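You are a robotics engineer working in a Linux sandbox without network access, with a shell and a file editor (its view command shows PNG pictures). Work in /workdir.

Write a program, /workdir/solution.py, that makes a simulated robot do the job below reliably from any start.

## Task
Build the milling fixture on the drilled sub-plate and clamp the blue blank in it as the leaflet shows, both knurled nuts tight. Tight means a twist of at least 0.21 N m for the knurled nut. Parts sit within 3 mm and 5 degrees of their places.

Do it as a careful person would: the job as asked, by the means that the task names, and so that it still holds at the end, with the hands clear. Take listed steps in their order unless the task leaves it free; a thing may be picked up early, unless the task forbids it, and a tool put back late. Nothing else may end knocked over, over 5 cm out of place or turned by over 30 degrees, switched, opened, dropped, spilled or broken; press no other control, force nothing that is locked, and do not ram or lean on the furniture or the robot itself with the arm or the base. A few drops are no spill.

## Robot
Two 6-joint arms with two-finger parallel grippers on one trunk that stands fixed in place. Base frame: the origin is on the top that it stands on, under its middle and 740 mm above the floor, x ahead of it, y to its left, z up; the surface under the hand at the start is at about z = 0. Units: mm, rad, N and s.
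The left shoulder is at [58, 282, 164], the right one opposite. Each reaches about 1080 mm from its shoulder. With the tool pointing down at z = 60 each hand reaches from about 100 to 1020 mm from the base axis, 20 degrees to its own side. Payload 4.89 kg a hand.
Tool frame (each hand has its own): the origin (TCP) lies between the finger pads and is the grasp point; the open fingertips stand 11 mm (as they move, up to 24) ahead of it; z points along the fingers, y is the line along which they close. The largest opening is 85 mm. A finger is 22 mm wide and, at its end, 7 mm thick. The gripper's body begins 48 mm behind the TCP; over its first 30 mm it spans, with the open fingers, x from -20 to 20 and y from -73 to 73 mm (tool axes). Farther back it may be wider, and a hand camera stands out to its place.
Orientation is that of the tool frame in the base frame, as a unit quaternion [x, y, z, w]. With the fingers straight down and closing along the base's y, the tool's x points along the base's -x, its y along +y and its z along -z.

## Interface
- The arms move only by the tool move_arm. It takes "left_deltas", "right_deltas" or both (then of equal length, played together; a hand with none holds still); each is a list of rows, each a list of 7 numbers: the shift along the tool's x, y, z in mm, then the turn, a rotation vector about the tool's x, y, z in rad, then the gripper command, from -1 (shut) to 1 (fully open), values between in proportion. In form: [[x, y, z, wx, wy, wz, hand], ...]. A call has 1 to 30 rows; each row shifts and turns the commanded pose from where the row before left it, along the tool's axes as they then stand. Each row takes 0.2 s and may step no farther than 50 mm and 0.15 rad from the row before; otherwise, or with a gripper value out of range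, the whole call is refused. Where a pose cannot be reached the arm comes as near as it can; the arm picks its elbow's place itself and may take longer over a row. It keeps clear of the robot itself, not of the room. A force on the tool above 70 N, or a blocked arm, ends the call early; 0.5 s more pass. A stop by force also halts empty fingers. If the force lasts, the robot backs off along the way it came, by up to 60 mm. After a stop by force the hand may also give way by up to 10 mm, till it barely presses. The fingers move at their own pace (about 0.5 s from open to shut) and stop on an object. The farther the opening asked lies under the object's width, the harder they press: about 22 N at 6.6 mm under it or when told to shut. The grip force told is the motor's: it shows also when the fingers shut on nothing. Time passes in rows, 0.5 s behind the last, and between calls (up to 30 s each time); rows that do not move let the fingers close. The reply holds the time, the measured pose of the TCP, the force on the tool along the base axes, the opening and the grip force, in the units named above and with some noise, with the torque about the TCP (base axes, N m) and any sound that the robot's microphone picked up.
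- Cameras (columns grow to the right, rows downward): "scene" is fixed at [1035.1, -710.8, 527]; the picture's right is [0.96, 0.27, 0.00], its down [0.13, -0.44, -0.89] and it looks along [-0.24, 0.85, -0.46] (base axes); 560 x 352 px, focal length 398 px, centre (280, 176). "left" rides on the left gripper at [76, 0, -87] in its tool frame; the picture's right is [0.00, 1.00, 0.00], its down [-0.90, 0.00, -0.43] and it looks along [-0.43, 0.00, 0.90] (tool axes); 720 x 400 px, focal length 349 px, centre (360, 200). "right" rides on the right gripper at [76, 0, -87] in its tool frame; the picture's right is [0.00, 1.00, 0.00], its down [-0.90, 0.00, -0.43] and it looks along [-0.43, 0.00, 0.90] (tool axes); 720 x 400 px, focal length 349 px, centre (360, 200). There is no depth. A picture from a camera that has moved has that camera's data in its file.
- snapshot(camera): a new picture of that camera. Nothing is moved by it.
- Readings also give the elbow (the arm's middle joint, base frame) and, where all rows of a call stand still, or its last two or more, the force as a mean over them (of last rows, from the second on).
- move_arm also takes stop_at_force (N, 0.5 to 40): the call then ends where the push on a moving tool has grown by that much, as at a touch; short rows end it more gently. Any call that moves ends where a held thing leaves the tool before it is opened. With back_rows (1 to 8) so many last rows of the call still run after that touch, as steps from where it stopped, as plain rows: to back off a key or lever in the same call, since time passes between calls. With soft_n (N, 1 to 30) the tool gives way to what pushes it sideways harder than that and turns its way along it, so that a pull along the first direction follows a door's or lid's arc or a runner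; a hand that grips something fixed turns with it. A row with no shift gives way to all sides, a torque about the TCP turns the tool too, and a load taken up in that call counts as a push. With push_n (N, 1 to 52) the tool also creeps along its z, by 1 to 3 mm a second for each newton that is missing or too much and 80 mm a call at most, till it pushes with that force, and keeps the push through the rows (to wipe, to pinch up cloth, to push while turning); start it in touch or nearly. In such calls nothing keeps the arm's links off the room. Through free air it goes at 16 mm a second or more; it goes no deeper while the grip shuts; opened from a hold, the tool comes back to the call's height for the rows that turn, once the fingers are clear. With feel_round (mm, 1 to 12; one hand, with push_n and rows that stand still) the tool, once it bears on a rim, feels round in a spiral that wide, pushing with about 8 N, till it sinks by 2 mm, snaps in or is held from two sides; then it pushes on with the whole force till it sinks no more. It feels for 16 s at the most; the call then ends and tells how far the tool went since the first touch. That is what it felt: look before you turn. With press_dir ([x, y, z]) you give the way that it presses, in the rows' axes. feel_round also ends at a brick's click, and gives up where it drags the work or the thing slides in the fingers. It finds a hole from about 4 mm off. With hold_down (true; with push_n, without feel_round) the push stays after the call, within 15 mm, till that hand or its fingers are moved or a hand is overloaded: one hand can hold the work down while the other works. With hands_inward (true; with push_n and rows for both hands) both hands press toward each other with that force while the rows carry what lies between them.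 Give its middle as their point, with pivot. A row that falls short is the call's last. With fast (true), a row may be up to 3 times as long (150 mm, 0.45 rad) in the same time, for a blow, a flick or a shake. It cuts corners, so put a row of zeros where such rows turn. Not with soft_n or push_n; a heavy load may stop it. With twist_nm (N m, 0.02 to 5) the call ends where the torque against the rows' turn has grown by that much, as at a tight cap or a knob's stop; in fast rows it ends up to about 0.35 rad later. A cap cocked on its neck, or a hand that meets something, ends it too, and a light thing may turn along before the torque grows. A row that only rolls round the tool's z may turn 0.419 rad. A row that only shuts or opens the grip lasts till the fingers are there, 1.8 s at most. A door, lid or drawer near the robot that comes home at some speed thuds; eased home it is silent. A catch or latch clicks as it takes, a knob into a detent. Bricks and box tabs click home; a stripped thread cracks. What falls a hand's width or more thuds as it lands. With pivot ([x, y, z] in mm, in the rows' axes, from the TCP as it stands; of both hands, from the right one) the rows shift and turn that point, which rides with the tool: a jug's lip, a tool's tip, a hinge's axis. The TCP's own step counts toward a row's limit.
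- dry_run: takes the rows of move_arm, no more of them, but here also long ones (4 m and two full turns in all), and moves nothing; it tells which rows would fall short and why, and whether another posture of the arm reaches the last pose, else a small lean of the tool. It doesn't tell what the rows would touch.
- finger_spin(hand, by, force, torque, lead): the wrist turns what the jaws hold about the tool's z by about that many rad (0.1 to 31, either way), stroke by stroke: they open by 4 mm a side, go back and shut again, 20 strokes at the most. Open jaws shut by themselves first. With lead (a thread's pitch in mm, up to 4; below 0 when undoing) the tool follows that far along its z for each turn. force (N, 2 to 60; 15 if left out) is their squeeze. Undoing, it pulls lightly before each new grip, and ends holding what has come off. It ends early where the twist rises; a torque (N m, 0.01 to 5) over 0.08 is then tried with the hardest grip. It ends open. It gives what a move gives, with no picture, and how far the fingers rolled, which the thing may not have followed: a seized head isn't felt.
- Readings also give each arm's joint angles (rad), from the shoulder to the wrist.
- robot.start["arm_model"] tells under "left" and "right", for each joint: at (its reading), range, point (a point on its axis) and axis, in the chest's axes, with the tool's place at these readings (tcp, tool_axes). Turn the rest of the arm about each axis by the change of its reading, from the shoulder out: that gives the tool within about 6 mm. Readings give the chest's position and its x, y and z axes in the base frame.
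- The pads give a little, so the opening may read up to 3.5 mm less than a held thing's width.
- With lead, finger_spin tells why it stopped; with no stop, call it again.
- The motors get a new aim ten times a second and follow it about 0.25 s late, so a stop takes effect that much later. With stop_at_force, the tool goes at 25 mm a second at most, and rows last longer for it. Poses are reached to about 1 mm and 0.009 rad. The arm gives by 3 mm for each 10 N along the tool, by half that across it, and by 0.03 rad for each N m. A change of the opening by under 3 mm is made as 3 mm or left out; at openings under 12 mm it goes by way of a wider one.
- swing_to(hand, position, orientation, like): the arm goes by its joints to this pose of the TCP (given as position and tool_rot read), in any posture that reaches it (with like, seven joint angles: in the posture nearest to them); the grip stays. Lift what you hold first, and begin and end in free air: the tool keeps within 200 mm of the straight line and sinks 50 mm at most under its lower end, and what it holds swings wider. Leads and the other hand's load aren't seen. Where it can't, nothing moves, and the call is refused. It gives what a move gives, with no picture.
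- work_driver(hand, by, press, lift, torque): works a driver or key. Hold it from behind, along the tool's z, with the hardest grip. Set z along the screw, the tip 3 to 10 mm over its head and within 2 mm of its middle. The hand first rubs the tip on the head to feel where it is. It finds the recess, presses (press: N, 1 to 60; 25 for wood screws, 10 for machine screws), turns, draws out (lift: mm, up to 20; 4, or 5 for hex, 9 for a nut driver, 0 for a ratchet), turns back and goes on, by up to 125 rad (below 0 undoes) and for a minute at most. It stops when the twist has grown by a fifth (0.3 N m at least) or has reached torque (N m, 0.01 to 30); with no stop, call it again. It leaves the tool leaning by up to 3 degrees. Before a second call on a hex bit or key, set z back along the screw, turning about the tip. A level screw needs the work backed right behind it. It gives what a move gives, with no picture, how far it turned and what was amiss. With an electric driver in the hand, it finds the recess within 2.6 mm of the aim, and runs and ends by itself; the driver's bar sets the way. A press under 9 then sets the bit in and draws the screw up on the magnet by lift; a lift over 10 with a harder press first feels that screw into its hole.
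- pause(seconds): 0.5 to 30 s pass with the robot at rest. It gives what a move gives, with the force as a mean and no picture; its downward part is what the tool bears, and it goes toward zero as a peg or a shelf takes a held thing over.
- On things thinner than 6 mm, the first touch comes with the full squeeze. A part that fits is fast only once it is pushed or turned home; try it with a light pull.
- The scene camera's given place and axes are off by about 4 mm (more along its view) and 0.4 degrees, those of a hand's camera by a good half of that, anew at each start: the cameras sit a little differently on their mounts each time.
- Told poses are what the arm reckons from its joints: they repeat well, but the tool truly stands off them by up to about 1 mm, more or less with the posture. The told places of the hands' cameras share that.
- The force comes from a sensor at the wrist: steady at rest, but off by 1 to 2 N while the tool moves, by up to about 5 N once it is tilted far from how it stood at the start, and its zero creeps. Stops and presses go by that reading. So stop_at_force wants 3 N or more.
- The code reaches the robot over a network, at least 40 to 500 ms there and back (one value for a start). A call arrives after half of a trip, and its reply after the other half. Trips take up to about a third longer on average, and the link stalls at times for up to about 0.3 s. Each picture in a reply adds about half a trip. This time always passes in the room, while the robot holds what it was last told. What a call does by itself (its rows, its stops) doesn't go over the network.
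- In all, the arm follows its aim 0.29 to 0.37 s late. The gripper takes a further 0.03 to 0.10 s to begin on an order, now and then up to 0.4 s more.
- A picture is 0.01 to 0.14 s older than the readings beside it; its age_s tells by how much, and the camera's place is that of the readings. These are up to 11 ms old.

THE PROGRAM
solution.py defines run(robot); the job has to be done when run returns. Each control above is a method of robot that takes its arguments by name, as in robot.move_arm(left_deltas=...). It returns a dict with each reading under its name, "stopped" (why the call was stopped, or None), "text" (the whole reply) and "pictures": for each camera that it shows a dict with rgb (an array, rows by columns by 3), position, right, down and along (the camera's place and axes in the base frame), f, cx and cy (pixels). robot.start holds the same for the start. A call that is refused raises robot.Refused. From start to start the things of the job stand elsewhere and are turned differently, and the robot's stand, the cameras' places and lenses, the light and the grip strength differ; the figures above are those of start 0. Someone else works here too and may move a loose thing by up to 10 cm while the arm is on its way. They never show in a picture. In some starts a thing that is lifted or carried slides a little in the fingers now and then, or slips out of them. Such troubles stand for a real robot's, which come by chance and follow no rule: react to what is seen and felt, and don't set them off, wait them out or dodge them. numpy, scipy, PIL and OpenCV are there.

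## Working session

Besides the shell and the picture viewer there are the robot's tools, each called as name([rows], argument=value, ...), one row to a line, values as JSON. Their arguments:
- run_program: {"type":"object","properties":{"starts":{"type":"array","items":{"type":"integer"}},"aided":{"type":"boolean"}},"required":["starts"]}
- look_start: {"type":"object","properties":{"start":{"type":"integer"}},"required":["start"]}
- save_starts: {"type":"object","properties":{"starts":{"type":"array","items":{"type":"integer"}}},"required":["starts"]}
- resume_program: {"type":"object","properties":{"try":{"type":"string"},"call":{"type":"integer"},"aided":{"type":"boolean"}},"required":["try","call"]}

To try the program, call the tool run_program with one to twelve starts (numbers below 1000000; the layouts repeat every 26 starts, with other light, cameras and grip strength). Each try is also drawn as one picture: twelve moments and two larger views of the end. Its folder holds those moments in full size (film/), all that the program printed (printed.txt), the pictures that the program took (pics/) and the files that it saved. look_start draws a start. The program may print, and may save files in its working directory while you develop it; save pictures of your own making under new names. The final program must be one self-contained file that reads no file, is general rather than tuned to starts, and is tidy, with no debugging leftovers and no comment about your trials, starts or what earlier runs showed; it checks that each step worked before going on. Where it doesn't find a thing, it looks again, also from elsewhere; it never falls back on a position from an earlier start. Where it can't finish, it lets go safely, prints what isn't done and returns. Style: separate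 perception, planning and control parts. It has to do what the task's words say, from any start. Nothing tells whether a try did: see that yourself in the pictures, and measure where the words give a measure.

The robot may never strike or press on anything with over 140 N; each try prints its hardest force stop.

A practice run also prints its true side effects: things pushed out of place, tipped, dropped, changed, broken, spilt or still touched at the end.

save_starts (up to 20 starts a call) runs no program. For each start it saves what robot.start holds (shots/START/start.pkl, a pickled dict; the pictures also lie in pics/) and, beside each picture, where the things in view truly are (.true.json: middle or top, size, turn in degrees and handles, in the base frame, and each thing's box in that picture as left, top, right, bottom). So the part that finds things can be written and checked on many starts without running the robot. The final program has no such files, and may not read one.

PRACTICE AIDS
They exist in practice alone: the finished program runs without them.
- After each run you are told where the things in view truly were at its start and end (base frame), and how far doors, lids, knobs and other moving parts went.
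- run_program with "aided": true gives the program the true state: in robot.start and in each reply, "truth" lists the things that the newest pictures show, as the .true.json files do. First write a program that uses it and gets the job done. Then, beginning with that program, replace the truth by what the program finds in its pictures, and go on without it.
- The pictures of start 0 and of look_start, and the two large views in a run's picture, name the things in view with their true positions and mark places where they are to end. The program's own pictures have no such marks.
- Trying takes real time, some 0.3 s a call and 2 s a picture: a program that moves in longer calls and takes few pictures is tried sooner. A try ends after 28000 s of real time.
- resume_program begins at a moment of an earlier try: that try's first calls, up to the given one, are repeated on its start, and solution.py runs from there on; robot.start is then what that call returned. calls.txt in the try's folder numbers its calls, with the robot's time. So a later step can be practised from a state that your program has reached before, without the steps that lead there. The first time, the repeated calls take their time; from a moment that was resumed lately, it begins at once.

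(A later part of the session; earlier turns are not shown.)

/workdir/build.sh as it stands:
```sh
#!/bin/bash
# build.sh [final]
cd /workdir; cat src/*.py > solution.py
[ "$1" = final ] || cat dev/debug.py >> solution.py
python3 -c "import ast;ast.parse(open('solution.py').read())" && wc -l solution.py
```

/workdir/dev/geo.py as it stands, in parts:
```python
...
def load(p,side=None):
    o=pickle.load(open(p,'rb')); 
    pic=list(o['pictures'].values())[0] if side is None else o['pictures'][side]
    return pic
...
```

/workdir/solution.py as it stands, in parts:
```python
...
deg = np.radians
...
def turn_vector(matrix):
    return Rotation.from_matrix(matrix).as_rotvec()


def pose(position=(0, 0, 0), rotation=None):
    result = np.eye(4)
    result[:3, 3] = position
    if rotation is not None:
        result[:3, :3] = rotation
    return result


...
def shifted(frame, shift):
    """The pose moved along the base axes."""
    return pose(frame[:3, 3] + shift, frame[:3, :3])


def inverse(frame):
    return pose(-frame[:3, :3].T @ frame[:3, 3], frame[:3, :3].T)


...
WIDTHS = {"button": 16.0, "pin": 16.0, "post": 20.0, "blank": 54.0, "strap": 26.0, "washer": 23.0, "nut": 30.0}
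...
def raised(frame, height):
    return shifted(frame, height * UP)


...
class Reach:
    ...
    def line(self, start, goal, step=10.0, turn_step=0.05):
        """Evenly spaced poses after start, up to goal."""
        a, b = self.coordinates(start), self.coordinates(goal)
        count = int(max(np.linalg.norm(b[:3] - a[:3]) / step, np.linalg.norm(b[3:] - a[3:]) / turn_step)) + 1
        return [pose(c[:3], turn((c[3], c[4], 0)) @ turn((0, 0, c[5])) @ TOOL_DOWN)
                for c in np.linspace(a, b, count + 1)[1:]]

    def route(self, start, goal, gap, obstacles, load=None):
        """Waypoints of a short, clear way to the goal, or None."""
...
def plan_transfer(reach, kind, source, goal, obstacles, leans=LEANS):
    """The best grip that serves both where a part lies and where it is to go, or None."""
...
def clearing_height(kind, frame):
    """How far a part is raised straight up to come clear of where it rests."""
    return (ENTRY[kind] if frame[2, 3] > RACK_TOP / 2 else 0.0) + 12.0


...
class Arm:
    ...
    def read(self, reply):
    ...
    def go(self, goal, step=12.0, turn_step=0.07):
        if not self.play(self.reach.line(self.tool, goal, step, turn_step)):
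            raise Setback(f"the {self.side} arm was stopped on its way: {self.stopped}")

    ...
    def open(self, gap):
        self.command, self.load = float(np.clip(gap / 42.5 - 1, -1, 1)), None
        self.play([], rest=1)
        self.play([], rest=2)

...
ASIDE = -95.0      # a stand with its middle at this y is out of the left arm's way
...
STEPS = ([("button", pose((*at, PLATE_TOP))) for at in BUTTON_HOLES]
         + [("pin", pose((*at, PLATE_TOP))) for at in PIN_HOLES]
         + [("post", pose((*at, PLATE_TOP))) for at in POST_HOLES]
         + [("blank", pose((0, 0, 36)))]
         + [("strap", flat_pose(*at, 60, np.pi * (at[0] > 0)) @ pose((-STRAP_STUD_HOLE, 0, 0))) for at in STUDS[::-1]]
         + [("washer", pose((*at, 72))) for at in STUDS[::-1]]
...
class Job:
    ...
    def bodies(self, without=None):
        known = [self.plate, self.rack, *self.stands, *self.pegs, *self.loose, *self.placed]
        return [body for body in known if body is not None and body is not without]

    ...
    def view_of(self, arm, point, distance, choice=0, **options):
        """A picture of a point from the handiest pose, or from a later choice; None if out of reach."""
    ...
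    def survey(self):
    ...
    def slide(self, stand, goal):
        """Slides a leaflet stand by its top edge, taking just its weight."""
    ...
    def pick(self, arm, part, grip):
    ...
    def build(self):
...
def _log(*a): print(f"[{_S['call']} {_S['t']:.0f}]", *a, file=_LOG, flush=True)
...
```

View /workdir/runs/019_start27/film.png

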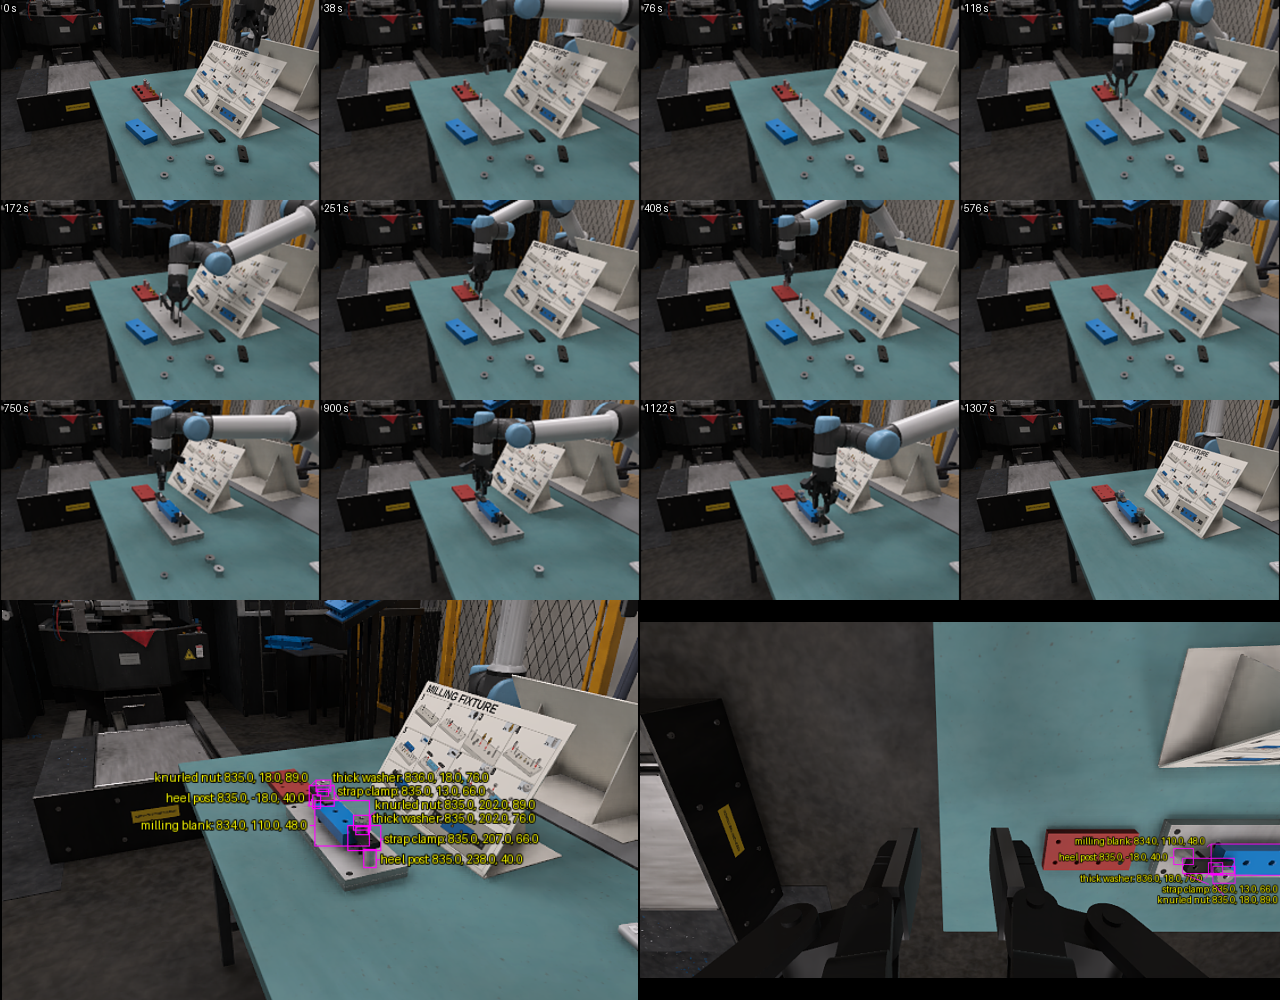

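```bash
cd /workdir && dev/lg 019_start27 | sed -n '/> slide/,$p' | grep -v "^\[[0-9 ]*\] line_up" | W=230 cut -c1-330 | head -120; echo; dev/lg 019_start28 | tail -8
```

```text
[268 519] > slide stand[213.4 107.9 0. ]y179.8 [213.4 -95. 0. ]y179.8
[269 524] plan_slide => T(m6.0 grip[-55.5 0. 264.5]y90.0t30.1 goal[213.4 -95. 0. ]y179.8) 
[274 537] {'saf': 4.0} [269.2, 107.7, 264.7] f [0.7, 0.3, -0.9] tq [-0.03, 0.13, 0.01] gap 49.6
[287 559] > slide stand[564.3 113.1 0. ]y1.5 [564.3 -95. 0. ]y1.5
[287 559] plan_slide => T(m6.0 grip[-55.5 0. 264.5]y90.0t30.1 goal[564.3 -95. 0. ]y1.5) 
[292 575] {'saf': 4.0} [508.6, 111.3, 264.6] f [0.1, -1.3, 0.8] tq [0.18, 0.1, 0.1] gap 50.5
[305 599] > pick left blank[972.5 157.1 -0. ]y101.9 [6.3 0. 27.2]y180.0t28.0
[309 606] locate v45 blank [972.5 157.1 -0. ]y101.9 => ([971.8 156.2 -0.1]y101.8 0.65) TRUTH [973.0, 156.0, 12.0] y102.0 t0 z[0.0, 24.0] 
[312 613] {'saf': 6.0} [970.7, 162.4, 27.5] f [0.9, 0.9, 0.2] tq [-0.11, 0.13, -0.02] gap 66.3
[318 622] > put left [834.8 109.1 36. ]y90.0
[323 630] find_held v46 blank[-6.9 0. 27.5]y180.0t28.0 => ([-6.3 0.4 28.1]y-179.8t28.1 0.67) world [833.6 108.8 63.4]y90.1t0.2TRUTH [835.0, 108.0, 77.0] y90.0 t0 z[64.0, 89.0] 
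[327 637] {'saf': 5.0} [834.3, 116.6, 63.5] f [1.8, 1.1, 0.4] tq [-0.18, 0.11, -0.06] gap 53.9 STOP 12 
[331 642] locate v47 blank [834.8 109.1 36. ]y90.0 => ([833.1 109.3 35.9]y90.0 0.52) TRUTH [834.0, 109.0, 48.0] y90.0 t0 z[36.0, 60.0] 
[331 642] > pick left strap[723.4 273.4 -0. ]y-95.0 [-6. 0. 25.6]y-0.0
[336 649] locate v48 strap [723.4 273.4 -0. ]y-95.0 => ([722.7 273.3 -0. ]y-94.9 0.68) TRUTH [723.0, 273.0, 6.0] y85.0 t0 z[0.0, 12.0] 
[340 657] {'saf': 6.0} [723.0, 279.6, 25.9] f [-0.1, -0.2, -0.2] tq [0.04, -0.01, 0.0] gap 38.4
[344 662] > put left [834.8 12.1 60. ]y90.0
[350 676] find_held v49 strap[6.3 -0. 26.1]y-0.0 => ([6.9 0.5 26.3]y0.0t0.2 0.77) world [834.4 12.1 101.7]y89.9t0.2TRUTH [835.0, 12.0, 109.0] y-90.0 t0 z[102.0, 115.0] 
[353 683] {'saf': 5.0} [835.0, 6.2, 86.0] f [0.3, -0.1, 1.0] tq [0.09, 0.04, -0.01] gap 26.0 STOP 17 
[357 688] locate v50 strap [834.8 12.1 60. ]y90.0 => ([834.4 12.6 59.9]y89.8 0.69) TRUTH [835.0, 12.0, 66.0] y-90.0 t0 z[60.0, 72.0] 
[357 688] > pick left strap[704.5 394.4 -0. ]y-121.9 [-6. 0. 25.6]y-0.0
[361 695] locate v51 strap [704.5 394.4 -0. ]y-121.9 => ([704.8 394.9 -0.1]y-122.1 0.72) TRUTH [706.0, 395.0, 6.0] y58.0 t0 z[0.0, 12.0] 
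[363 700] {'saf': 6.0} [708.6, 399.2, 25.8] f [0.0, -0.4, 0.1] tq [0.07, -0.01, 0.01] gap 38.4
[367 706] > put left [834.8 206.1 60. ]y-90.0
[371 712] find_held v52 strap[5.6 -0. 26.1]y-0.0 => ([6. 0.4 26.1]y0.0t0.6 0.62) world [833.2 207.4 101.7]y-90.0t0.4TRUTH [834.0, 207.0, 108.0] y90.0 t0 z[102.0, 114.0] 
[374 719] {'saf': 5.0} [835.3, 212.6, 86.5] f [0.5, -0.4, -1.6] tq [0.07, 0.06, 0.01] gap 26.0 STOP 18 
[378 724] locate v53 strap [834.8 206.1 60. ]y-90.0 => ([833.9 207.6 60. ]y-89.9 0.63) TRUTH [835.0, 208.0, 66.0] y90.0 t0 z[60.0, 72.0] 
[378 724] > pick left washer[933.2 336.1 0. ]y119.9 [0. 0. 25.6]y60.0
[382 730] locate v54 washer [933.2 336.1 0. ]y119.9 => ([933.4 335.9 0. ]y119.9 0.65) TRUTH [934.0, 335.0, 4.0] y163.0 t0 z[0.0, 8.0] 
[386 738] {'saf': 6.0} [933.7, 336.1, 25.4] f [0.5, -0.4, 0.2] tq [0.06, 0.08, 0.0] gap 35.6
[390 744] > put left [834.8 17.1 72. ]y105.0
[394 751] find_held v55 washer[-0.1 0. 26.6]y60.0 => ([-0.2 0.4 26.4]y60.0t1.7 0.71) world [835.8 17.8 103. ]y105.0t1.7TRUTH [836.0, 17.0, 107.0] y149.0 t1 z[103.0, 112.0] 
[396 756] {'saf': 5.0} [835.7, 17.5, 98.4] f [-0.1, -0.1, 0.9] tq [0.06, 0.01, 0.0] gap 22.3 STOP 13 
[400 761] locate v56 washer [834.8 17.1 72. ]y105.0 => ([834.6 18.4 72. ]y105.0 0.60) TRUTH [836.0, 18.0, 76.0] y149.0 t0 z[72.0, 80.0] 
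[400 761] > pick left washer[980.3 397.5 0. ]y29.9 [-1.8 1. 26.8]y150.0t7.0
[404 767] locate v57 washer [980.3 397.5 0. ]y29.9 => ([979.8 397.2 0. ]y29.9 0.64) TRUTH [981.0, 397.0, 4.0] y173.0 t0 z[0.0, 8.0] 
[407 774] {'saf': 6.0} [977.8, 397.4, 26.7] f [-0.1, -0.6, 0.4] tq [0.09, 0.03, 0.02] gap 35.3
[411 779] > put left [834.8 201.1 72. ]y30.0
[415 785] find_held v58 washer[1.3 -0. 26.7]y149.8t7.0 => ([1.4 0.3 26.7]y149.9t5.7 0.78) world [835.1 202.2 102.2]y30.4t0.9TRUTH [836.0, 202.0, 106.0] y173.0 t0 z[102.0, 110.0] 
[417 790] {'saf': 5.0} [832.4, 201.9, 98.8] f [0.4, -0.6, 0.9] tq [0.09, 0.06, 0.03] gap 22.9 STOP 13 
[421 795] locate v59 washer [834.8 201.1 72. ]y30.0 => ([833.9 202.4 72. ]y30.0 0.58) TRUTH [835.0, 202.0, 76.0] y172.0 t0 z[72.0, 80.0] 
[421 795] > pick left nut[824.2 388.9 -0. ]y119.9 [0. 0. 28.2]y75.0
[425 800] locate v60 nut [824.2 388.9 -0. ]y119.9 => ([824.6 389.7 -0. ]y119.9 0.48) TRUTH [825.0, 389.0, 9.0] y167.0 t0 z[0.0, 18.0] 
[428 807] {'saf': 6.0} [824.3, 389.7, 28.4] f [0.3, -0.6, 0.1] tq [0.09, 0.05, 0.01] gap 42.5
[432 813] > screw_on left [834.8 17.1 80. ]y90.0
[437 822] find_held v61 nut[-0.2 0. 28.4]y75.0 => ([0.2 -0.2 28.6]y75.0t1.7 0.47) world [835.1 17.6 101.5]y90.2t1.5TRUTH [836.0, 17.0, 111.0] y137.0 t1 z[102.0, 121.0] 
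[440 828] {'saf': 4.0} [833.9, 18.5, 115.7] f [-0.2, -0.7, 0.2] tq [0.01, -0.01, -0.02] gap 30.1 STOP 8 
[441 831] {'push_n': 6.0, 'feel_round': 3.0} [833.7, 18.5, 115.7] f [1.3, -1.0, 0.5] tq [0.06, 0.11, 0.0] gap 30.1 went: [-0.2, 0.0, 0.0] STOP 4 sank
[442 836] {'push_n': 5.0} [835.0, 18.4, 114.5] f [3.1, -1.4, 2.9] tq [-0.2, 0.02, 0.03] gap 30.1
[443 900] finger_spin {'hand': 'left', 'by': 19.0, 'force': 15.0, 'torque': 0.32, 'lead': 1.25} [835.8, 17.8, 111.2] f [-0.2, -0.1, -0.2] tq [0.01, -0.01, -0.02] gap 45.0 fingers rolled: 15.533 strokes: 6
[444 964] finger_spin {'hand': 'left', 'by': 19.0, 'force': 15.0, 'torque': 0.32, 'lead': 1.25} [835.7, 17.7, 107.4] f [-0.4, -0.3, -0.5] tq [0.05, -0.05, -0.01] gap 45.0 fingers rolled: 15.708 strokes: 6
[445 999] finger_spin {'hand': 'left', 'by': 19.0, 'force': 15.0, 'torque': 0.32, 'lead': 1.25} [834.7, 18.0, 105.8] f [-0.5, -0.8, -0.2] tq [0.13, -0.04, 0.0] gap 44.0 fingers rolled: 3.962 strokes: 4 stopped:
[448 1003] {'twist_nm': 0.25} [834.7, 18.0, 105.8] f [0.7, -0.6, 0.1] tq [0.04, 0.04, -0.42] gap 28.8 STOP 2 the torque grew by the amount asked
[452 1008] locate v62 nut [834.8 17.1 80. ]y90.0 => ([834.6 18.8 80. ]y90.0 0.53) TRUTH [835.0, 18.0, 89.0] y96.0 t0 z[80.0, 98.0] 
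[452 1008] > pick left nut[828.2 442.6 -0. ]y119.9 [0. 0. 28.2]y75.0
[456 1014] locate v63 nut [828.2 442.6 -0. ]y119.9 => ([828.7 442.2 -0. ]y119.9 0.48) TRUTH [829.0, 442.0, 9.0] y-173.0 t0 z[0.0, 18.0] 
[458 1019] {'saf': 6.0} [828.6, 442.0, 29.1] f [-0.2, -0.9, 0.1] tq [0.14, 0.01, 0.0] gap 41.9
[462 1025] > screw_on left [834.8 201.1 80. ]y105.0
[466 1031] find_held v64 nut[-0. 0. 28.2]y75.0 => ([0.9 -0. 28.5]y75.0t2.3 0.53) world [833. 202.2 101.7]y104.9t2.2TRUTH [834.0, 202.0, 111.0] y172.0 t1 z[102.0, 120.0] 
[470 1037] {'saf': 4.0} [834.0, 201.9, 115.8] f [0.0, -1.0, 0.5] tq [0.08, 0.06, 0.0] gap 29.4 STOP 6 
[471 1054] {'push_n': 6.0, 'feel_round': 3.0} [833.5, 201.9, 115.4] f [-0.1, 2.6, 0.3] tq [0.06, 0.2, 0.01] gap 28.8 went: [-0.6, 0.0, -0.4]
[472 1060] {'push_n': 5.0} [835.3, 202.1, 114.1] f [2.4, 3.6, 4.7] tq [0.06, -0.06, 0.03] gap 28.8
[473 1122] finger_spin {'hand': 'left', 'by': 19.0, 'force': 15.0, 'torque': 0.32, 'lead': 1.25} [835.3, 201.6, 111.5] f [-0.1, -0.5, -0.1] tq [0.06, 0.02, -0.01] gap 44.3 fingers rolled: 15.533 strokes: 6
[474 1185] finger_spin {'hand': 'left', 'by': 19.0, 'force': 15.0, 'torque': 0.32, 'lead': 1.25} [834.3, 201.9, 109.3] f [-0.3, -0.6, 0.2] tq [0.07, -0.03, 0.0] gap 44.3 fingers rolled: 15.708 strokes: 6
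[475 1219] finger_spin {'hand': 'left', 'by': 19.0, 'force': 15.0, 'torque': 0.32, 'lead': 1.25} [835.0, 202.5, 109.8] f [-0.1, -0.7, -0.2] tq [0.08, -0.01, -0.01] gap 44.3 fingers rolled: 3.962 strokes: 4 stop
[478 1222] {'twist_nm': 0.25} [835.0, 202.4, 110.0] f [0.0, -1.4, 0.1] tq [0.21, 0.02, -0.42] gap 28.8 STOP 2 the torque grew by the amount asked
[482 1227] locate v65 nut [834.8 201.1 80. ]y105.0 => ([834.7 202.4 80. ]y105.0 0.55) TRUTH [835.0, 202.0, 89.0] y128.0 t0 z[80.0, 98.0] 
[482 1227] > slide stand[563.8 -95.9 0. ]y1.8 [564.3 113.1 0. ]y1.5
[482 1227] plan_slide => T(m6.0 grip[-55.5 0. 264.5]y90.0t30.1 goal[564.3 113.1 0. ]y1.5) 
[489 1244] {'saf': 4.0} [508.2, -97.8, 263.9] f [0.3, -1.0, 0.7] tq [0.12, 0.14, 0.1] gap 50.5
[502 1266] > slide stand[213. -97.7 0. ]y179.5 [213.4 107.9 0. ]y179.8
[502 1266] plan_slide => T(m6.0 grip[-55.5 0. 264.5]y90.0t30.1 goal[213.4 107.9 0. ]y179.8) 
[508 1282] {'saf': 4.0} [268.2, -98.0, 264.3] f [-0.1, 0.1, -1.4] tq [-0.02, 0.06, 0.0] gap 50.5
[522 1307] END cpu 31

[80 163] locate v19 button [852.6 52.9 24. ]y30.0 => ([851.5 52. 24. ]y30.0 0.87) TRUTH [851.0, 52.0, 24.0] y120.0 t0 z[12.0, 36.0] 
[83 171] {'saf': 6.0} [847.9, 56.4, 52.5] f [-0.1, -2.8, -1.1] tq [0.31, -0.08, 0.1] gap 24.7
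[89 182] > put left [835.5 168.2 24. ]y135.0
[90 184] {} [845.4, 69.9, 76.5] f [-0.4, -2.9, -1.2] tq [0.34, -0.11, 0.12] gap 0.0 STOP 7 the held thing left the tool
[90 184] SLID button tool [-8.7 -9.7 16.5] base [11.2 7.7 -15.9] tilt 90 at [862.0, 76.0, 32.0]
[90 184] !! line_up the left arm was stopped on its way: STOP 7 the held thing left the tool
[90 184] !! put the left arm was stopped on its way: STOP 7 the held thing left the tool
[90 184] END cpu 9
```

run_program(starts=[26,29,30,31,32,33,34,35], aided=true)

```text
start 26: the program ran to its end; ended at 709 s after 330 calls; force stops 0; side effects: sample leaflet was pushed out of place; picture: runs/020_start26/film.png
truly, at the start (base frame, mm): heel post middle [815.0, -256.0, 34.0], turned -180.0 degrees; heel post middle [815.0, -212.0, 34.0], turned -180.0 degrees; locating pin middle [815.0, -168.0, 26.0], turned -180.0 degrees; locating pin middle [815.0, -124.0, 26.0], turned -180.0 degrees; rest button middle [865.0, -256.0, 18.0], turned -180.0 degrees; rest button middle [865.0, -212.0, 18.0], turned -180.0 degrees; rest button middle [865.0, -168.0, 18.0], turned -180.0 degrees; milling blank middle [993.0, 107.0, 12.0], turned 75.0 degrees; strap clamp middle [723.0, 313.0, 6.0], turned 121.0 degrees; thick washer middle [933.0, 344.0, 4.0], turned 153.0 degrees; strap clamp middle [828.0, 408.0, 6.0], turned 97.0 degrees; thick washer middle [930.0, 389.0, 4.0], turned 177.0 degrees; knurled nut middle [1000.0, 360.0, 9.0], turned -153.0 degrees; knurled nut middle [953.0, 289.0, 9.0], turned 158.0 degrees; leaflet middle [547.0, 125.0, 133.0], turned 83.0 degrees; calculator middle [500.0, 580.0, 10.0], turned 76.0 degrees
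truly, at the end (base frame, mm): heel post middle [835.0, -18.0, 40.0], turned -120.0 degrees; heel post middle [835.0, 238.0, 40.0], turned 166.0 degrees; locating pin middle [835.0, 86.0, 32.0], turned -16.0 degrees; locating pin middle [835.0, 134.0, 32.0], turned 122.0 degrees; rest button middle [819.0, 52.0, 24.0], turned 45.0 degrees; rest button middle [851.0, 52.0, 24.0], turned 120.0 degrees; rest button middle [835.0, 168.0, 24.0], turned -133.0 degrees; milling blank middle [982.0, 117.0, 12.0], turned 84.0 degrees; strap clamp middle [723.0, 313.0, 6.0], turned 121.0 degrees; thick washer middle [933.0, 344.0, 4.0], turned 153.0 degrees; strap clamp middle [828.0, 408.0, 6.0], turned 97.0 degrees; thick washer middle [930.0, 389.0, 4.0], turned 177.0 degrees; knurled nut middle [1000.0, 360.0, 9.0], turned -153.0 degrees; knurled nut middle [953.0, 289.0, 9.0], turned 158.0 degrees
Not done: the blank is not where it should be

start 29: the program ran to its end; ended at 1388 s after 523 calls; force stops 0; side effects: none; picture: runs/020_start29/film.png
truly, at the start (base frame, mm): heel post middle [815.0, -256.0, 34.0], turned -180.0 degrees; heel post middle [815.0, -212.0, 34.0], turned -180.0 degrees; locating pin middle [815.0, -168.0, 26.0], turned -180.0 degrees; locating pin middle [815.0, -124.0, 26.0], turned -180.0 degrees; rest button middle [865.0, -256.0, 18.0], turned -180.0 degrees; rest button middle [865.0, -212.0, 18.0], turned -180.0 degrees; rest button middle [865.0, -168.0, 18.0], turned -180.0 degrees; milling blank middle [1003.0, 89.0, 12.0], turned 79.0 degrees; strap clamp middle [734.0, 387.0, 6.0], turned 105.0 degrees; thick washer middle [867.0, 330.0, 4.0], turned -165.0 degrees; strap clamp middle [797.0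, 420.0, 6.0], turned 97.0 degrees; thick washer middle [937.0, 317.0, 4.0], turned 176.0 degrees; knurled nut middle [959.0, 250.0, 9.0], turned -144.0 degrees; knurled nut middle [971.0, 429.0, 9.0], turned -178.0 degrees; calculator middle [500.0, 580.0, 10.0], turned 76.0 degrees; leaflet middle [574.0, 6.0, 133.0], turned 72.0 degrees
truly, at the end (base frame, mm): heel post middle [835.0, -18.0, 40.0], turned -120.0 degrees; heel post middle [835.0, 238.0, 40.0], turned -150.0 degrees; rest button middle [819.0, 52.0, 24.0], turned 45.0 degrees; milling blank middle [836.0, 110.0, 48.0], turned 90.0 degrees; strap clamp middle [834.0, 13.0, 66.0], turned -89.0 degrees; thick washer middle [835.0, 18.0, 76.0], turned 180.0 degrees; strap clamp middle [835.0, 207.0, 66.0], turned 90.0 degrees; thick washer middle [835.0, 202.0, 76.0], turned 176.0 degrees; knurled nut middle [835.0, 18.0, 89.0], turned 159.0 degrees; knurled nut middle [835.0, 202.0, 89.0], turned 123.0 degrees

start 30: the program ran to its end; ended at 226 s after 124 calls; force stops 0; side effects: none; picture: runs/020_start30/film.png
truly, at the start (base frame, mm): heel post middle [815.0, -256.0, 34.0], turned -180.0 degrees; heel post middle [815.0, -212.0, 34.0], turned -180.0 degrees; locating pin middle [815.0, -168.0, 26.0], turned -180.0 degrees; locating pin middle [815.0, -124.0, 26.0], turned -180.0 degrees; rest button middle [865.0, -256.0, 18.0], turned -180.0 degrees; rest button middle [865.0, -212.0, 18.0], turned -180.0 degrees; rest button middle [865.0, -168.0, 18.0], turned -180.0 degrees; milling blank middle [951.0, 30.0, 12.0], turned 93.0 degrees; strap clamp middle [743.0, 327.0, 6.0], turned 68.0 degrees; thick washer middle [969.0, 312.0, 4.0], turned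 158.0 degrees; strap clamp middle [824.0, 360.0, 6.0], turned 114.0 degrees; thick washer middle [913.0, 304.0, 4.0], turned -159.0 degrees; knurled nut middle [931.0, 366.0, 9.0], turned 170.0 degrees; knurled nut middle [1032.0, 332.0, 9.0], turned -174.0 degrees; leaflet middle [551.0, 34.0, 133.0], turned 107.0 degrees; leaflet middle [214.0, 110.0, 133.0], turned -90.0 degrees
truly, at the end (base frame, mm): heel post middle [815.0, -256.0, 34.0], turned -180.0 degrees; heel post middle [815.0, -212.0, 34.0], turned -180.0 degrees; locating pin middle [815.0, -168.0, 26.0], turned -180.0 degrees; locating pin middle [815.0, -124.0, 26.0], turned -180.0 degrees; rest button middle [865.0, -256.0, 18.0], turned -180.0 degrees; rest button middle [851.0, 52.0, 24.0], turned 136.0 degrees; rest button middle [835.0, 168.0, 24.0], turned -121.0 degrees; milling blank middle [951.0, 30.0, 12.0], turned 93.0 degrees; strap clamp middle [743.0, 327.0, 6.0], turned 68.0 degrees; thick washer middle [969.0, 312.0, 4.0], turned 158.0 degrees; strap clamp middle [824.0, 360.0, 6.0], turned 114.0 degrees; thick washer middle [913.0, 304.0, 4.0], turned -159.0 degrees; knurled nut middle [931.0, 366.0, 9.0], turned 170.0 degrees; knurled nut middle [1032.0, 332.0, 9.0], turned -174.0 degrees; leaflet middle [551.0, 34.0, 133.0], turned 107.0 degrees
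Not done: no hand can take the button to its hole

start 31: the program ran to its end; ended at 1287 s after 519 calls; force stops 0; side effects: none; picture: runs/020_start31/film.png
truly, at the start (base frame, mm): heel post middle [815.0, -256.0, 34.0], turned -180.0 degrees; heel post middle [815.0, -212.0, 34.0], turned -180.0 degrees; locating pin middle [815.0, -168.0, 26.0], turned -180.0 degrees; locating pin middle [815.0, -124.0, 26.0], turned -180.0 degrees; rest button middle [865.0, -256.0, 18.0], turned -180.0 degrees; rest button middle [865.0, -212.0, 18.0], turned -180.0 degrees; rest button middle [865.0, -168.0, 18.0], turned -180.0 degrees; milling blank middle [963.0, 129.0, 12.0], turned 106.0 degrees; strap clamp middle [758.0, 391.0, 6.0], turned 104.0 degrees; thick washer middle [952.0, 254.0, 4.0], turned -175.0 degrees; strap clamp middle [829.0, 362.0, 6.0], turned 90.0 degrees; thick washer middle [876.0, 332.0, 4.0], turned 144.0 degrees; knurled nut middle [948.0, 334.0, 9.0], turned 145.0 degrees; knurled nut middle [1035.0, 398.0, 9.0], turned 178.0 degrees; leaflet middle [576.0, 22.0, 133.0], turned 77.0 degrees; leaflet middle [214.0, 110.0, 133.0], turned -90.0 degrees
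truly, at the end (base frame, mm): heel post middle [835.0, -18.0, 40.0], turned -120.0 degrees; heel post middle [835.0, 238.0, 40.0], turned -106.0 degrees; rest button middle [819.0, 52.0, 24.0], turned 60.0 degrees; milling blank middle [835.0, 111.0, 48.0], turned 90.0 degrees; strap clamp middle [835.0, 207.0, 66.0], turned 90.0 degrees; thick washer middle [835.0, 18.0, 76.0], turned 169.0 degrees; strap clamp middle [835.0, 14.0, 66.0], turned -89.0 degrees; knurled nut middle [835.0, 18.0, 89.0], turned 89.0 degrees; knurled nut middle [835.0, 202.0, 89.0], turned 59.0 degrees

start 32: the program ran to its end; ended at 1268 s after 524 calls; force stops 0; side effects: none; picture: runs/020_start32/film.png
truly, at the start (base frame, mm): heel post middle [815.0, -256.0, 34.0], turned -180.0 degrees; heel post middle [815.0, -212.0, 34.0], turned -180.0 degrees; locating pin middle [815.0, -168.0, 26.0], turned -180.0 degrees; locating pin middle [815.0, -124.0, 26.0], turned -180.0 degrees; rest button middle [865.0, -256.0, 18.0], turned -180.0 degrees; rest button middle [865.0, -212.0, 18.0], turned -180.0 degrees; rest button middle [865.0, -168.0, 18.0], turned -180.0 degrees; milling blank middle [985.0, 13.0, 12.0], turned 128.0 degrees; strap clamp middle [744.0, 370.0, 6.0], turned 98.0 degrees; thick washer middle [800.0, 318.0, 4.0], turned 161.0 degrees; strap clamp middle [801.0, 395.0, 6.0], turned 100.0 degrees; thick washer middle [893.0, 402.0, 4.0], turned -142.0 degrees; knurled nut middle [939.0, 331.0, 9.0], turned 166.0 degrees; knurled nut middle [957.0, 438.0, 9.0], turned -175.0 degrees; leaflet middle [515.0, 18.0, 133.0], turned 82.0 degrees
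truly, at the end (base frame, mm): heel post middle [835.0, -18.0, 40.0], turned -119.0 degrees; heel post middle [835.0, 238.0, 40.0], turned 166.0 degrees; rest button middle [819.0, 52.0, 24.0], turned 45.0 degrees; milling blank middle [835.0, 110.0, 48.0], turned 90.0 degrees; strap clamp middle [834.0, 13.0, 66.0], turned -90.0 degrees; thick washer middle [835.0, 18.0, 76.0], turned 147.0 degrees; strap clamp middle [835.0, 207.0, 66.0], turned 90.0 degrees; thick washer middle [836.0, 201.0, 76.0], turned -157.0 degrees; knurled nut middle [835.0, 18.0, 89.0], turned 109.0 degrees; knurled nut middle [835.0, 202.0, 89.0], turned 126.0 degrees

start 33: the program ran to its end; ended at 274 s after 146 calls; force stops 0; side effects: none; picture: runs/020_start33/film.png
truly, at the start (base frame, mm): heel post middle [815.0, -256.0, 34.0], turned -180.0 degrees; heel post middle [815.0, -212.0, 34.0], turned -180.0 degrees; locating pin middle [815.0, -168.0, 26.0], turned -180.0 degrees; locating pin middle [815.0, -124.0, 26.0], turned -180.0 degrees; rest button middle [865.0, -256.0, 18.0], turned -180.0 degrees; rest button middle [865.0, -212.0, 18.0], turned -180.0 degrees; rest button middle [865.0, -168.0, 18.0], turned -180.0 degrees; milling blank middle [960.0, 73.0, 12.0], turned 97.0 degrees; strap clamp middle [627.0, 344.0, 6.0], turned 99.0 degrees; thick washer middle [953.0, 317.0, 4.0], turned -172.0 degrees; strap clamp middle [741.0, 301.0, 6.0], turned 82.0 degrees; thick washer middle [980.0, 391.0, 4.0], turned -142.0 degrees; knurled nut middle [965.0, 257.0, 9.0], turned 179.0 degrees; knurled nut middle [818.0, 453.0, 9.0], turned 163.0 degrees; leaflet middle [620.0, -17.0, 133.0], turned 88.0 degrees; leaflet middle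 [214.0, 110.0, 133.0], turned -90.0 degrees
truly, at the end (base frame, mm): heel post middle [815.0, -256.0, 34.0], turned -180.0 degrees; heel post middle [815.0, -212.0, 34.0], turned -180.0 degrees; locating pin middle [815.0, -168.0, 26.0], turned -180.0 degrees; locating pin middle [815.0, -124.0, 26.0], turned -180.0 degrees; rest button middle [865.0, -256.0, 18.0], turned -180.0 degrees; rest button middle [851.0, 52.0, 24.0], turned -164.0 degrees; rest button middle [835.0, 168.0, 24.0], turned -102.0 degrees; milling blank middle [960.0, 73.0, 12.0], turned 97.0 degrees; strap clamp middle [627.0, 344.0, 6.0], turned 99.0 degrees; thick washer middle [953.0, 317.0, 4.0], turned -172.0 degrees; strap clamp middle [741.0, 301.0, 6.0], turned 82.0 degrees; thick washer middle [980.0, 391.0, 4.0], turned -142.0 degrees; knurled nut middle [965.0, 257.0, 9.0], turned 179.0 degrees; knurled nut middle [818.0, 453.0, 9.0], turned 163.0 degrees; leaflet middle [620.0, -17.0, 133.0], turned 88.0 degrees
Not done: no hand can take the button to its hole

start 34: the program ran to its end; ended at 1405 s after 540 calls; force stops 0; side effects: none; picture: runs/020_start34/film.png
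truly, at the start (base frame, mm): heel post middle [815.0, -256.0, 34.0], turned -180.0 degrees; heel post middle [815.0, -212.0, 34.0], turned -180.0 degrees; locating pin middle [815.0, -168.0, 26.0], turned -180.0 degrees; locating pin middle [815.0, -124.0, 26.0], turned -180.0 degrees; rest button middle [865.0, -256.0, 18.0], turned -180.0 degrees; rest button middle [865.0, -212.0, 18.0], turned -180.0 degrees; rest button middle [865.0, -168.0, 18.0], turned -180.0 degrees; milling blank middle [1001.0, 38.0, 12.0], turned 80.0 degrees; strap clamp middle [740.0, 361.0, 6.0], turned 75.0 degrees; thick washer middle [886.0, 357.0, 4.0], turned -150.0 degrees; strap clamp middle [823.0, 364.0, 6.0], turned 78.0 degrees; thick washer middle [941.0, 423.0, 4.0], turned 165.0 degrees; knurled nut middle [942.0, 314.0, 9.0], turned -177.0 degrees; knurled nut middle [988.0, 400.0, 9.0], turned -177.0 degrees; calculator middle [500.0, 580.0, 10.0], turned 76.0 degrees; notebook middle [220.0, 580.0, 7.0], turned -82.0 degrees
truly, at the end (base frame, mm): heel post middle [835.0, -18.0, 40.0], turned -120.0 degrees; milling blank middle [835.0, 109.0, 48.0], turned 90.0 degrees; strap clamp middle [835.0, 207.0, 66.0], turned 90.0 degrees; thick washer middle [835.0, 18.0, 76.0], turned -165.0 degrees; strap clamp middle [835.0, 14.0, 66.0], turned -90.0 degrees; thick washer middle [835.0, 201.0, 76.0], turned 149.0 degrees; knurled nut middle [835.0, 18.0, 89.0], turned 129.0 degrees; knurled nut middle [835.0, 202.0, 89.0], turned 141.0 degrees; leaflet middle [582.0, 214.0, 133.0], turned 84.0 degrees

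start 35: the program ran to its end; ended at 642 s after 334 calls; force stops 0; side effects: sample leaflet was pushed out of place; mill strap is still touched; picture: runs/020_start35/film.png
truly, at the start (base frame, mm): heel post middle [815.0, -256.0, 34.0], turned -180.0 degrees; heel post middle [815.0, -212.0, 34.0], turned -180.0 degrees; locating pin middle [815.0, -168.0, 26.0], turned -180.0 degrees; locating pin middle [815.0, -124.0, 26.0], turned -180.0 degrees; rest button middle [865.0, -256.0, 18.0], turned -180.0 degrees; rest button middle [865.0, -212.0, 18.0], turned -180.0 degrees; rest button middle [865.0, -168.0, 18.0], turned -180.0 degrees; milling blank middle [1011.0, 159.0, 12.0], turned 109.0 degrees; strap clamp middle [735.0, 345.0, 6.0], turned 102.0 degrees; thick washer middle [806.0, 307.0, 4.0], turned 164.0 degrees; strap clamp middle [824.0, 393.0, 6.0], turned 97.0 degrees; thick washer middle [910.0, 401.0, 4.0], turned -177.0 degrees; knurled nut middle [965.0, 327.0, 9.0], turned 166.0 degrees; knurled nut middle [900.0, 461.0, 9.0], turned 165.0 degrees; leaflet middle [543.0, 19.0, 133.0], turned 99.0 degrees; leaflet middle [214.0, 110.0, 133.0], turned -90.0 degrees
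truly, at the end (base frame, mm): heel post middle [835.0, -18.0, 40.0], turned -120.0 degrees; heel post middle [835.0, 238.0, 40.0], turned 166.0 degrees; rest button middle [819.0, 52.0, 24.0], turned 45.0 degrees; milling blank middle [836.0, 109.0, 48.0], turned 90.0 degrees; strap clamp middle [696.0, 378.0, 6.0], turned 93.0 degrees; thick washer middle [806.0, 307.0, 4.0], turned 164.0 degrees; strap clamp middle [824.0, 393.0, 6.0], turned 97.0 degrees; thick washer middle [910.0, 401.0, 4.0], turned -177.0 degrees; knurled nut middle [965.0, 327.0, 9.0], turned 166.0 degrees; knurled nut middle [900.0, 461.0, 9.0], turned 165.0 degrees; calculator middle [500.0, 580.0, 10.0], turned 76.0 degrees
Not done: the fingers met something on their way to the strap
```

```bash
cd /workdir && grep -h SLID runs/020*/log.txt | cut -c1-150; for r in 020_start26 020_start35; do echo $r; dev/lg $r | tail -12; done; grep -h "stopped:" runs/020_start29/log.txt | cut -c100-400 | head; for r in 29 31 32 34; do dev/lg 020_start$r | grep -A3 "> drag"; done
```

```text
[134 273] SLID button tool [-1.8 -0.2  1.1] base [-0.2  1.8 -1.1] tilt 17 at [816.0, -51.0, 62.0]
[88 154] SLID button tool [1.4 3.3 0.1] base [-0.3  3.6  0.2] tilt 32 at [849.0, 122.0, 50.0]
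[89 159] SLID button tool [ 1.  -2.1  0.7] base [-1.3  2.1 -0.2] tilt 1 at [834.0, 170.0, 48.0]
[335 643] SLID strap tool [1.7 1.4 0.7] base [ 0.5  2.1 -0.7] tilt 0 at [833.0, 65.0, 106.0]
[436 824] SLID nut tool [-0.6 -2.2 -2.9] base [-0.6  2.2  2.8] tilt 0 at [835.0, 18.0, 96.0]
[488 1078] SLID nut tool [ 0.  -1.9 -2.2] base [-0.5  1.9  2.1] tilt 0 at [835.0, 202.0, 96.0]
[68 119] SLID button tool [-1.1 -0.3 -2.5] base [-1.1 -1.3  2.1] tilt 0 at [851.0, 52.0, 25.0]
[443 818] SLID nut tool [-0.8  1.4 -1.5] base [-0.9 -1.3  1.5] tilt 0 at [835.0, 18.0, 96.0]
[436 874] SLID nut tool [-0.1  1.8 -1.5] base [-0.2 -1.8  1.5] tilt 0 at [835.0, 18.0, 96.0]
[437 938] SLID nut tool [-1.  -0.9 -1.6] base [-1.2  0.8  1.5] tilt 0 at [835.0, 18.0, 93.0]
[487 1142] SLID nut tool [-0.9  1.6 -1.5] base [-0.7 -1.8  1.5] tilt 0 at [835.0, 202.0, 96.0]
020_start26
[279 597] plan_slide => T(m6.0 grip[-55.5 0. 264.5]y90.0t30.1 goal[214.9 -95. 0. ]y-179.7) 
[284 611] {'saf': 4.0} [270.5, 109.0, 264.7] f [0.9, 2.1, 2.1] tq [-0.18, -0.06, 0.2] gap 49.9
[297 634] > slide stand[547.2 126.8 -0. ]y-6.1 [547.2 -95. -0. ]y-6.1
[297 634] plan_slide => T(m6.0 grip[-55.5 0. 264.5]y90.0t30.1 goal[547.2 -95. -0. ]y-6.1) 
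[303 653] {'saf': 4.0} [492.1, 132.7, 264.4] f [0.1, 1.3, -0.9] tq [-0.25, 0.0, -0.13] gap 50.4
[316 677] plan_staging => T(m3.4 grip[0. -1.3 43.8]y90.0t30.0 goal[977.5 124. -0. ]y105.7) 3.0s
[316 677] > drag left blank[993.5 108. -0. ]y75.7 T(m3.4 grip[0. -1.3 43.8]y90.0t30.0 goal[977.5 124. -0. ]y105.7)
[320 688] locate v45 blank [993.5 108. -0. ]y75.7 => ([994. 107.6 -0.1]y75.9 0.65) TRUTH [993.0, 107.0, 12.0] y75.0 t0 z[0.0, 24.0] 
[325 697] {'saf': 4.0} [994.7, 107.2, 43.6] f [1.0, 0.7, 0.7] tq [-0.18, 0.09, -0.11] gap 70.3 STOP 5 
[330 709] locate v46 blank [977.5 124. -0. ]y105.7 => ([989.1 116.2 -0. ]y100.9 0.12) TRUTH [982.0, 117.0, 12.0] y84.0 t0 z[0.0, 24.0] 
[330 709] !! drag the blank is not where it should be
[330 709] END cpu 35
020_start35
[309 596] locate v45 blank [1011.8 160.1 -0. ]y109.2 => ([1011.3 160.5 -0.1]y109.0 0.71) TRUTH [1011.0, 159.0, 12.0] y109.0 t0 z[0.0, 24.0] 
[312 603] {'saf': 6.0} [1008.7, 167.3, 27.2] f [0.2, -1.7, -0.1] tq [0.16, 0.02, 0.02] gap 66.3
[316 609] > put left [834.1 109.5 36. ]y90.1
[320 616] find_held v46 blank[-9. 0. 26.2]y180.0t35.0 => ([-9.4 0.5 26.6]y-179.9t34.6 0.68) world [834.2 110.1 63.8]y89.9t0.2TRUTH [834.0, 109.0, 76.0] y90.0 t0 z[64.0, 89.0] 
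[322 619] line_up left [834.1 109.5 36. ]y90.1 16.00 => [835.8 117.9 63.3]y-89.7t34.6 1.4s
[323 622] {'saf': 5.0} [836.1, 117.6, 62.5] f [-1.1, -1.7, 0.3] tq [0.08, -0.09, 0.08] gap 54.0 STOP 12 
[327 627] locate v47 blank [834.1 109.5 36. ]y90.1 => ([836.2 109.9 35.9]y90.0 0.61) TRUTH [836.0, 109.0, 48.0] y90.0 t0 z[36.0, 60.0] 
[327 627] > pick left strap[736. 345.4 -0. ]y-78.7 [-3.9 0. 26.8]y180.0t7.0
[331 636] locate v48 strap [736. 345.4 -0. ]y-78.7 => ([735.6 345.6 -0.1]y-78.3 0.80) TRUTH [735.0, 345.0, 6.0] y102.0 t0 z[0.0, 12.0] 
[334 642] {'saf': 6.0} [734.9, 349.2, 33.3] f [-0.6, 1.1, 0.3] tq [-0.17, -0.07, 0.04] gap 38.4 STOP 12 
[334 642] !! pick the fingers met something on their way to the strap
[334 642] END cpu 23
25} [834.3, 18.0, 105.5] f [-0.5, -1.6, 0.8] tq [0.26, -0.07, 0.02] gap 44.2 fingers rolled: 3.997 strokes: 4 stopped: the twist at the wrist rose to the torque asked for
25} [834.6, 201.9, 105.8] f [0.1, -0.5, 1.0] tq [0.07, 0.0, -0.01] gap 44.2 fingers rolled: 3.997 strokes: 4 stopped: the twist at the wrist rose to the torque asked for
[268 560] > drag left blank[1004.6 88.5 -0. ]y78.8 T(m3.4 grip[-0.3 -1.3 43.8]y78.0t30.0 goal[956.6 136.5 -0. ]y93.8)
[272 572] locate v41 blank [1004.6 88.5 -0. ]y78.8 => ([1004.7 88.8 -0.1]y78.8 0.68) TRUTH [1003.0, 89.0, 12.0] y79.0 t0 z[0.0, 24.0] 
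[277 582] {'saf': 4.0} [1006.4, 87.8, 43.5] f [-1.2, -0.2, 2.4] tq [0.07, -0.04, 0.1] gap 70.4 STOP 6 
[282 592] locate v42 blank [956.6 136.5 -0. ]y93.8 => ([959.1 133.7 -0.2]y90.2 0.67) TRUTH [958.0, 134.0, 12.0] y90.0 t0 z[0.0, 24.0] 
[291 598] > drag left blank[1001.6 38.8 -0. ]y79.5 T(m3.3 grip[-0.3 -1.3 43.8]y78.0t30.0 goal[953.6 134.8 -0. ]y94.5)
[295 612] locate v42 blank [1001.6 38.8 -0. ]y79.5 => ([1002.2 38.8 -0.2]y79.4 0.66) TRUTH [1001.0, 38.0, 12.0] y80.0 t0 z[0.0, 24.0] 
[299 619] {'saf': 4.0} [1003.9, 38.9, 43.1] f [-0.8, -0.1, 0.3] tq [-0.02, -0.16, 0.03] gap 70.4 STOP 6 
[304 631] locate v43 blank [953.6 134.8 -0. ]y94.5 => ([953.6 133.2 -0.2]y93.6 0.68) TRUTH [953.0, 132.0, 12.0] y94.0 t0 z[0.0, 24.0] 
```

```bash
cd /workdir
cat > dev/x_drop.py <<'E'

def _exp(robot):
    job = Job(robot); job.survey()
    rng = np.random.default_rng(int(abs(robot.start['left_position'][0]) * 10))
    def shoot(arm, kind, at):
        for yaws, d in ((deg([0, 30, -30]), 300), (deg([90, -90, 60, -60]), 260)):
            for a in (arm, job.left if arm is job.right else job.right):
                try: v = job.view_of(a, at, d, yaws=yaws)
                except Setback: v = None
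                if v: _log('SHOT', kind, v.n, at.round(), [(x['centre'], x['yaw'], x['tilt'], x['foot_top_z']) for x in _S['last']['truth'] if kind in x['name']]); break
    def drop(arm, part, plan):
        job.pick(arm, part, plan.grip)
        goal = raised(plan.goal @ inverse(arm.load.pose), clearing_height(part.kind, plan.goal))
        way = arm.reach.route(arm.tool, goal, arm.gap, job.bodies(), arm.load)
        poses = [p for a, b in zip([arm.tool] + way, way) for p in arm.reach.line(a, b, 24, 0.09)]
        n = int(len(poses) * rng.uniform(0.1, 0.95)) + 1
        steps = [inverse(a) @ b for a, b in zip([arm.tool, *poses], poses)][:n + 2]
        rows = [[*map(float, s[:3, 3]), *map(float, turn_vector(s[:3, :3])), -1 if i < n else float((WIDTHS[part.kind] + 8) / 42.5 - 1)] for i, s in enumerate(steps)]
        for f in range(0, len(rows), 30): arm.read(robot.move_arm(**{arm.side + '_deltas': rows[f:f + 30]}))
        arm.open(WIDTHS[part.kind] + 8); arm.go(raised(arm.tool, 30))
        at = poses[min(n, len(poses)) - 1][:3, 3]; _log('DROP', part.kind, at)
        shoot(arm, part.kind, at * (1, 1, 0))
    if MODE(robot):
        for kind, place in STEPS[:7]:
            peg = min((b for b in job.pegs if b.kind == kind), key=lambda b: -b.pose[1, 3])
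            for place in [p for k, p in STEPS if k == kind][::-1]:
                plan = plan_transfer(job.right.reach, kind, peg.pose, job.plate.pose @ place, job.bodies(peg))
                if plan: break
            try: drop(job.right, peg, plan)
            except Setback as e: job.right.open(40); job.right.go(raised(job.right.tool, 40))
    else:
        job.steps = job.steps[:8]; job.build(); job.steps = STEPS[8:]
        for s in job.stands:
            if s.pose[1, 3] > -60: job.slide(s, shifted(s.pose, (0, ASIDE - s.pose[1, 3], 0)))
        for kind, place in job.steps[::-1]:
            part = [b for b in job.loose if b.kind == kind][0]
            plan = plan_transfer(job.left.reach, kind, part.pose, job.plate.pose @ place, job.bodies(part))
            try: plan and drop(job.left, part, plan)
            except Setback as e: job.left.open(40); job.left.go(raised(job.left.tool, 40))
MODE = lambda robot: robot.start['left_position'][0] > 540
_run = _exp
E
./build.sh && cat dev/x_drop.py >> solution.py
```

```text
1476 solution.py
```

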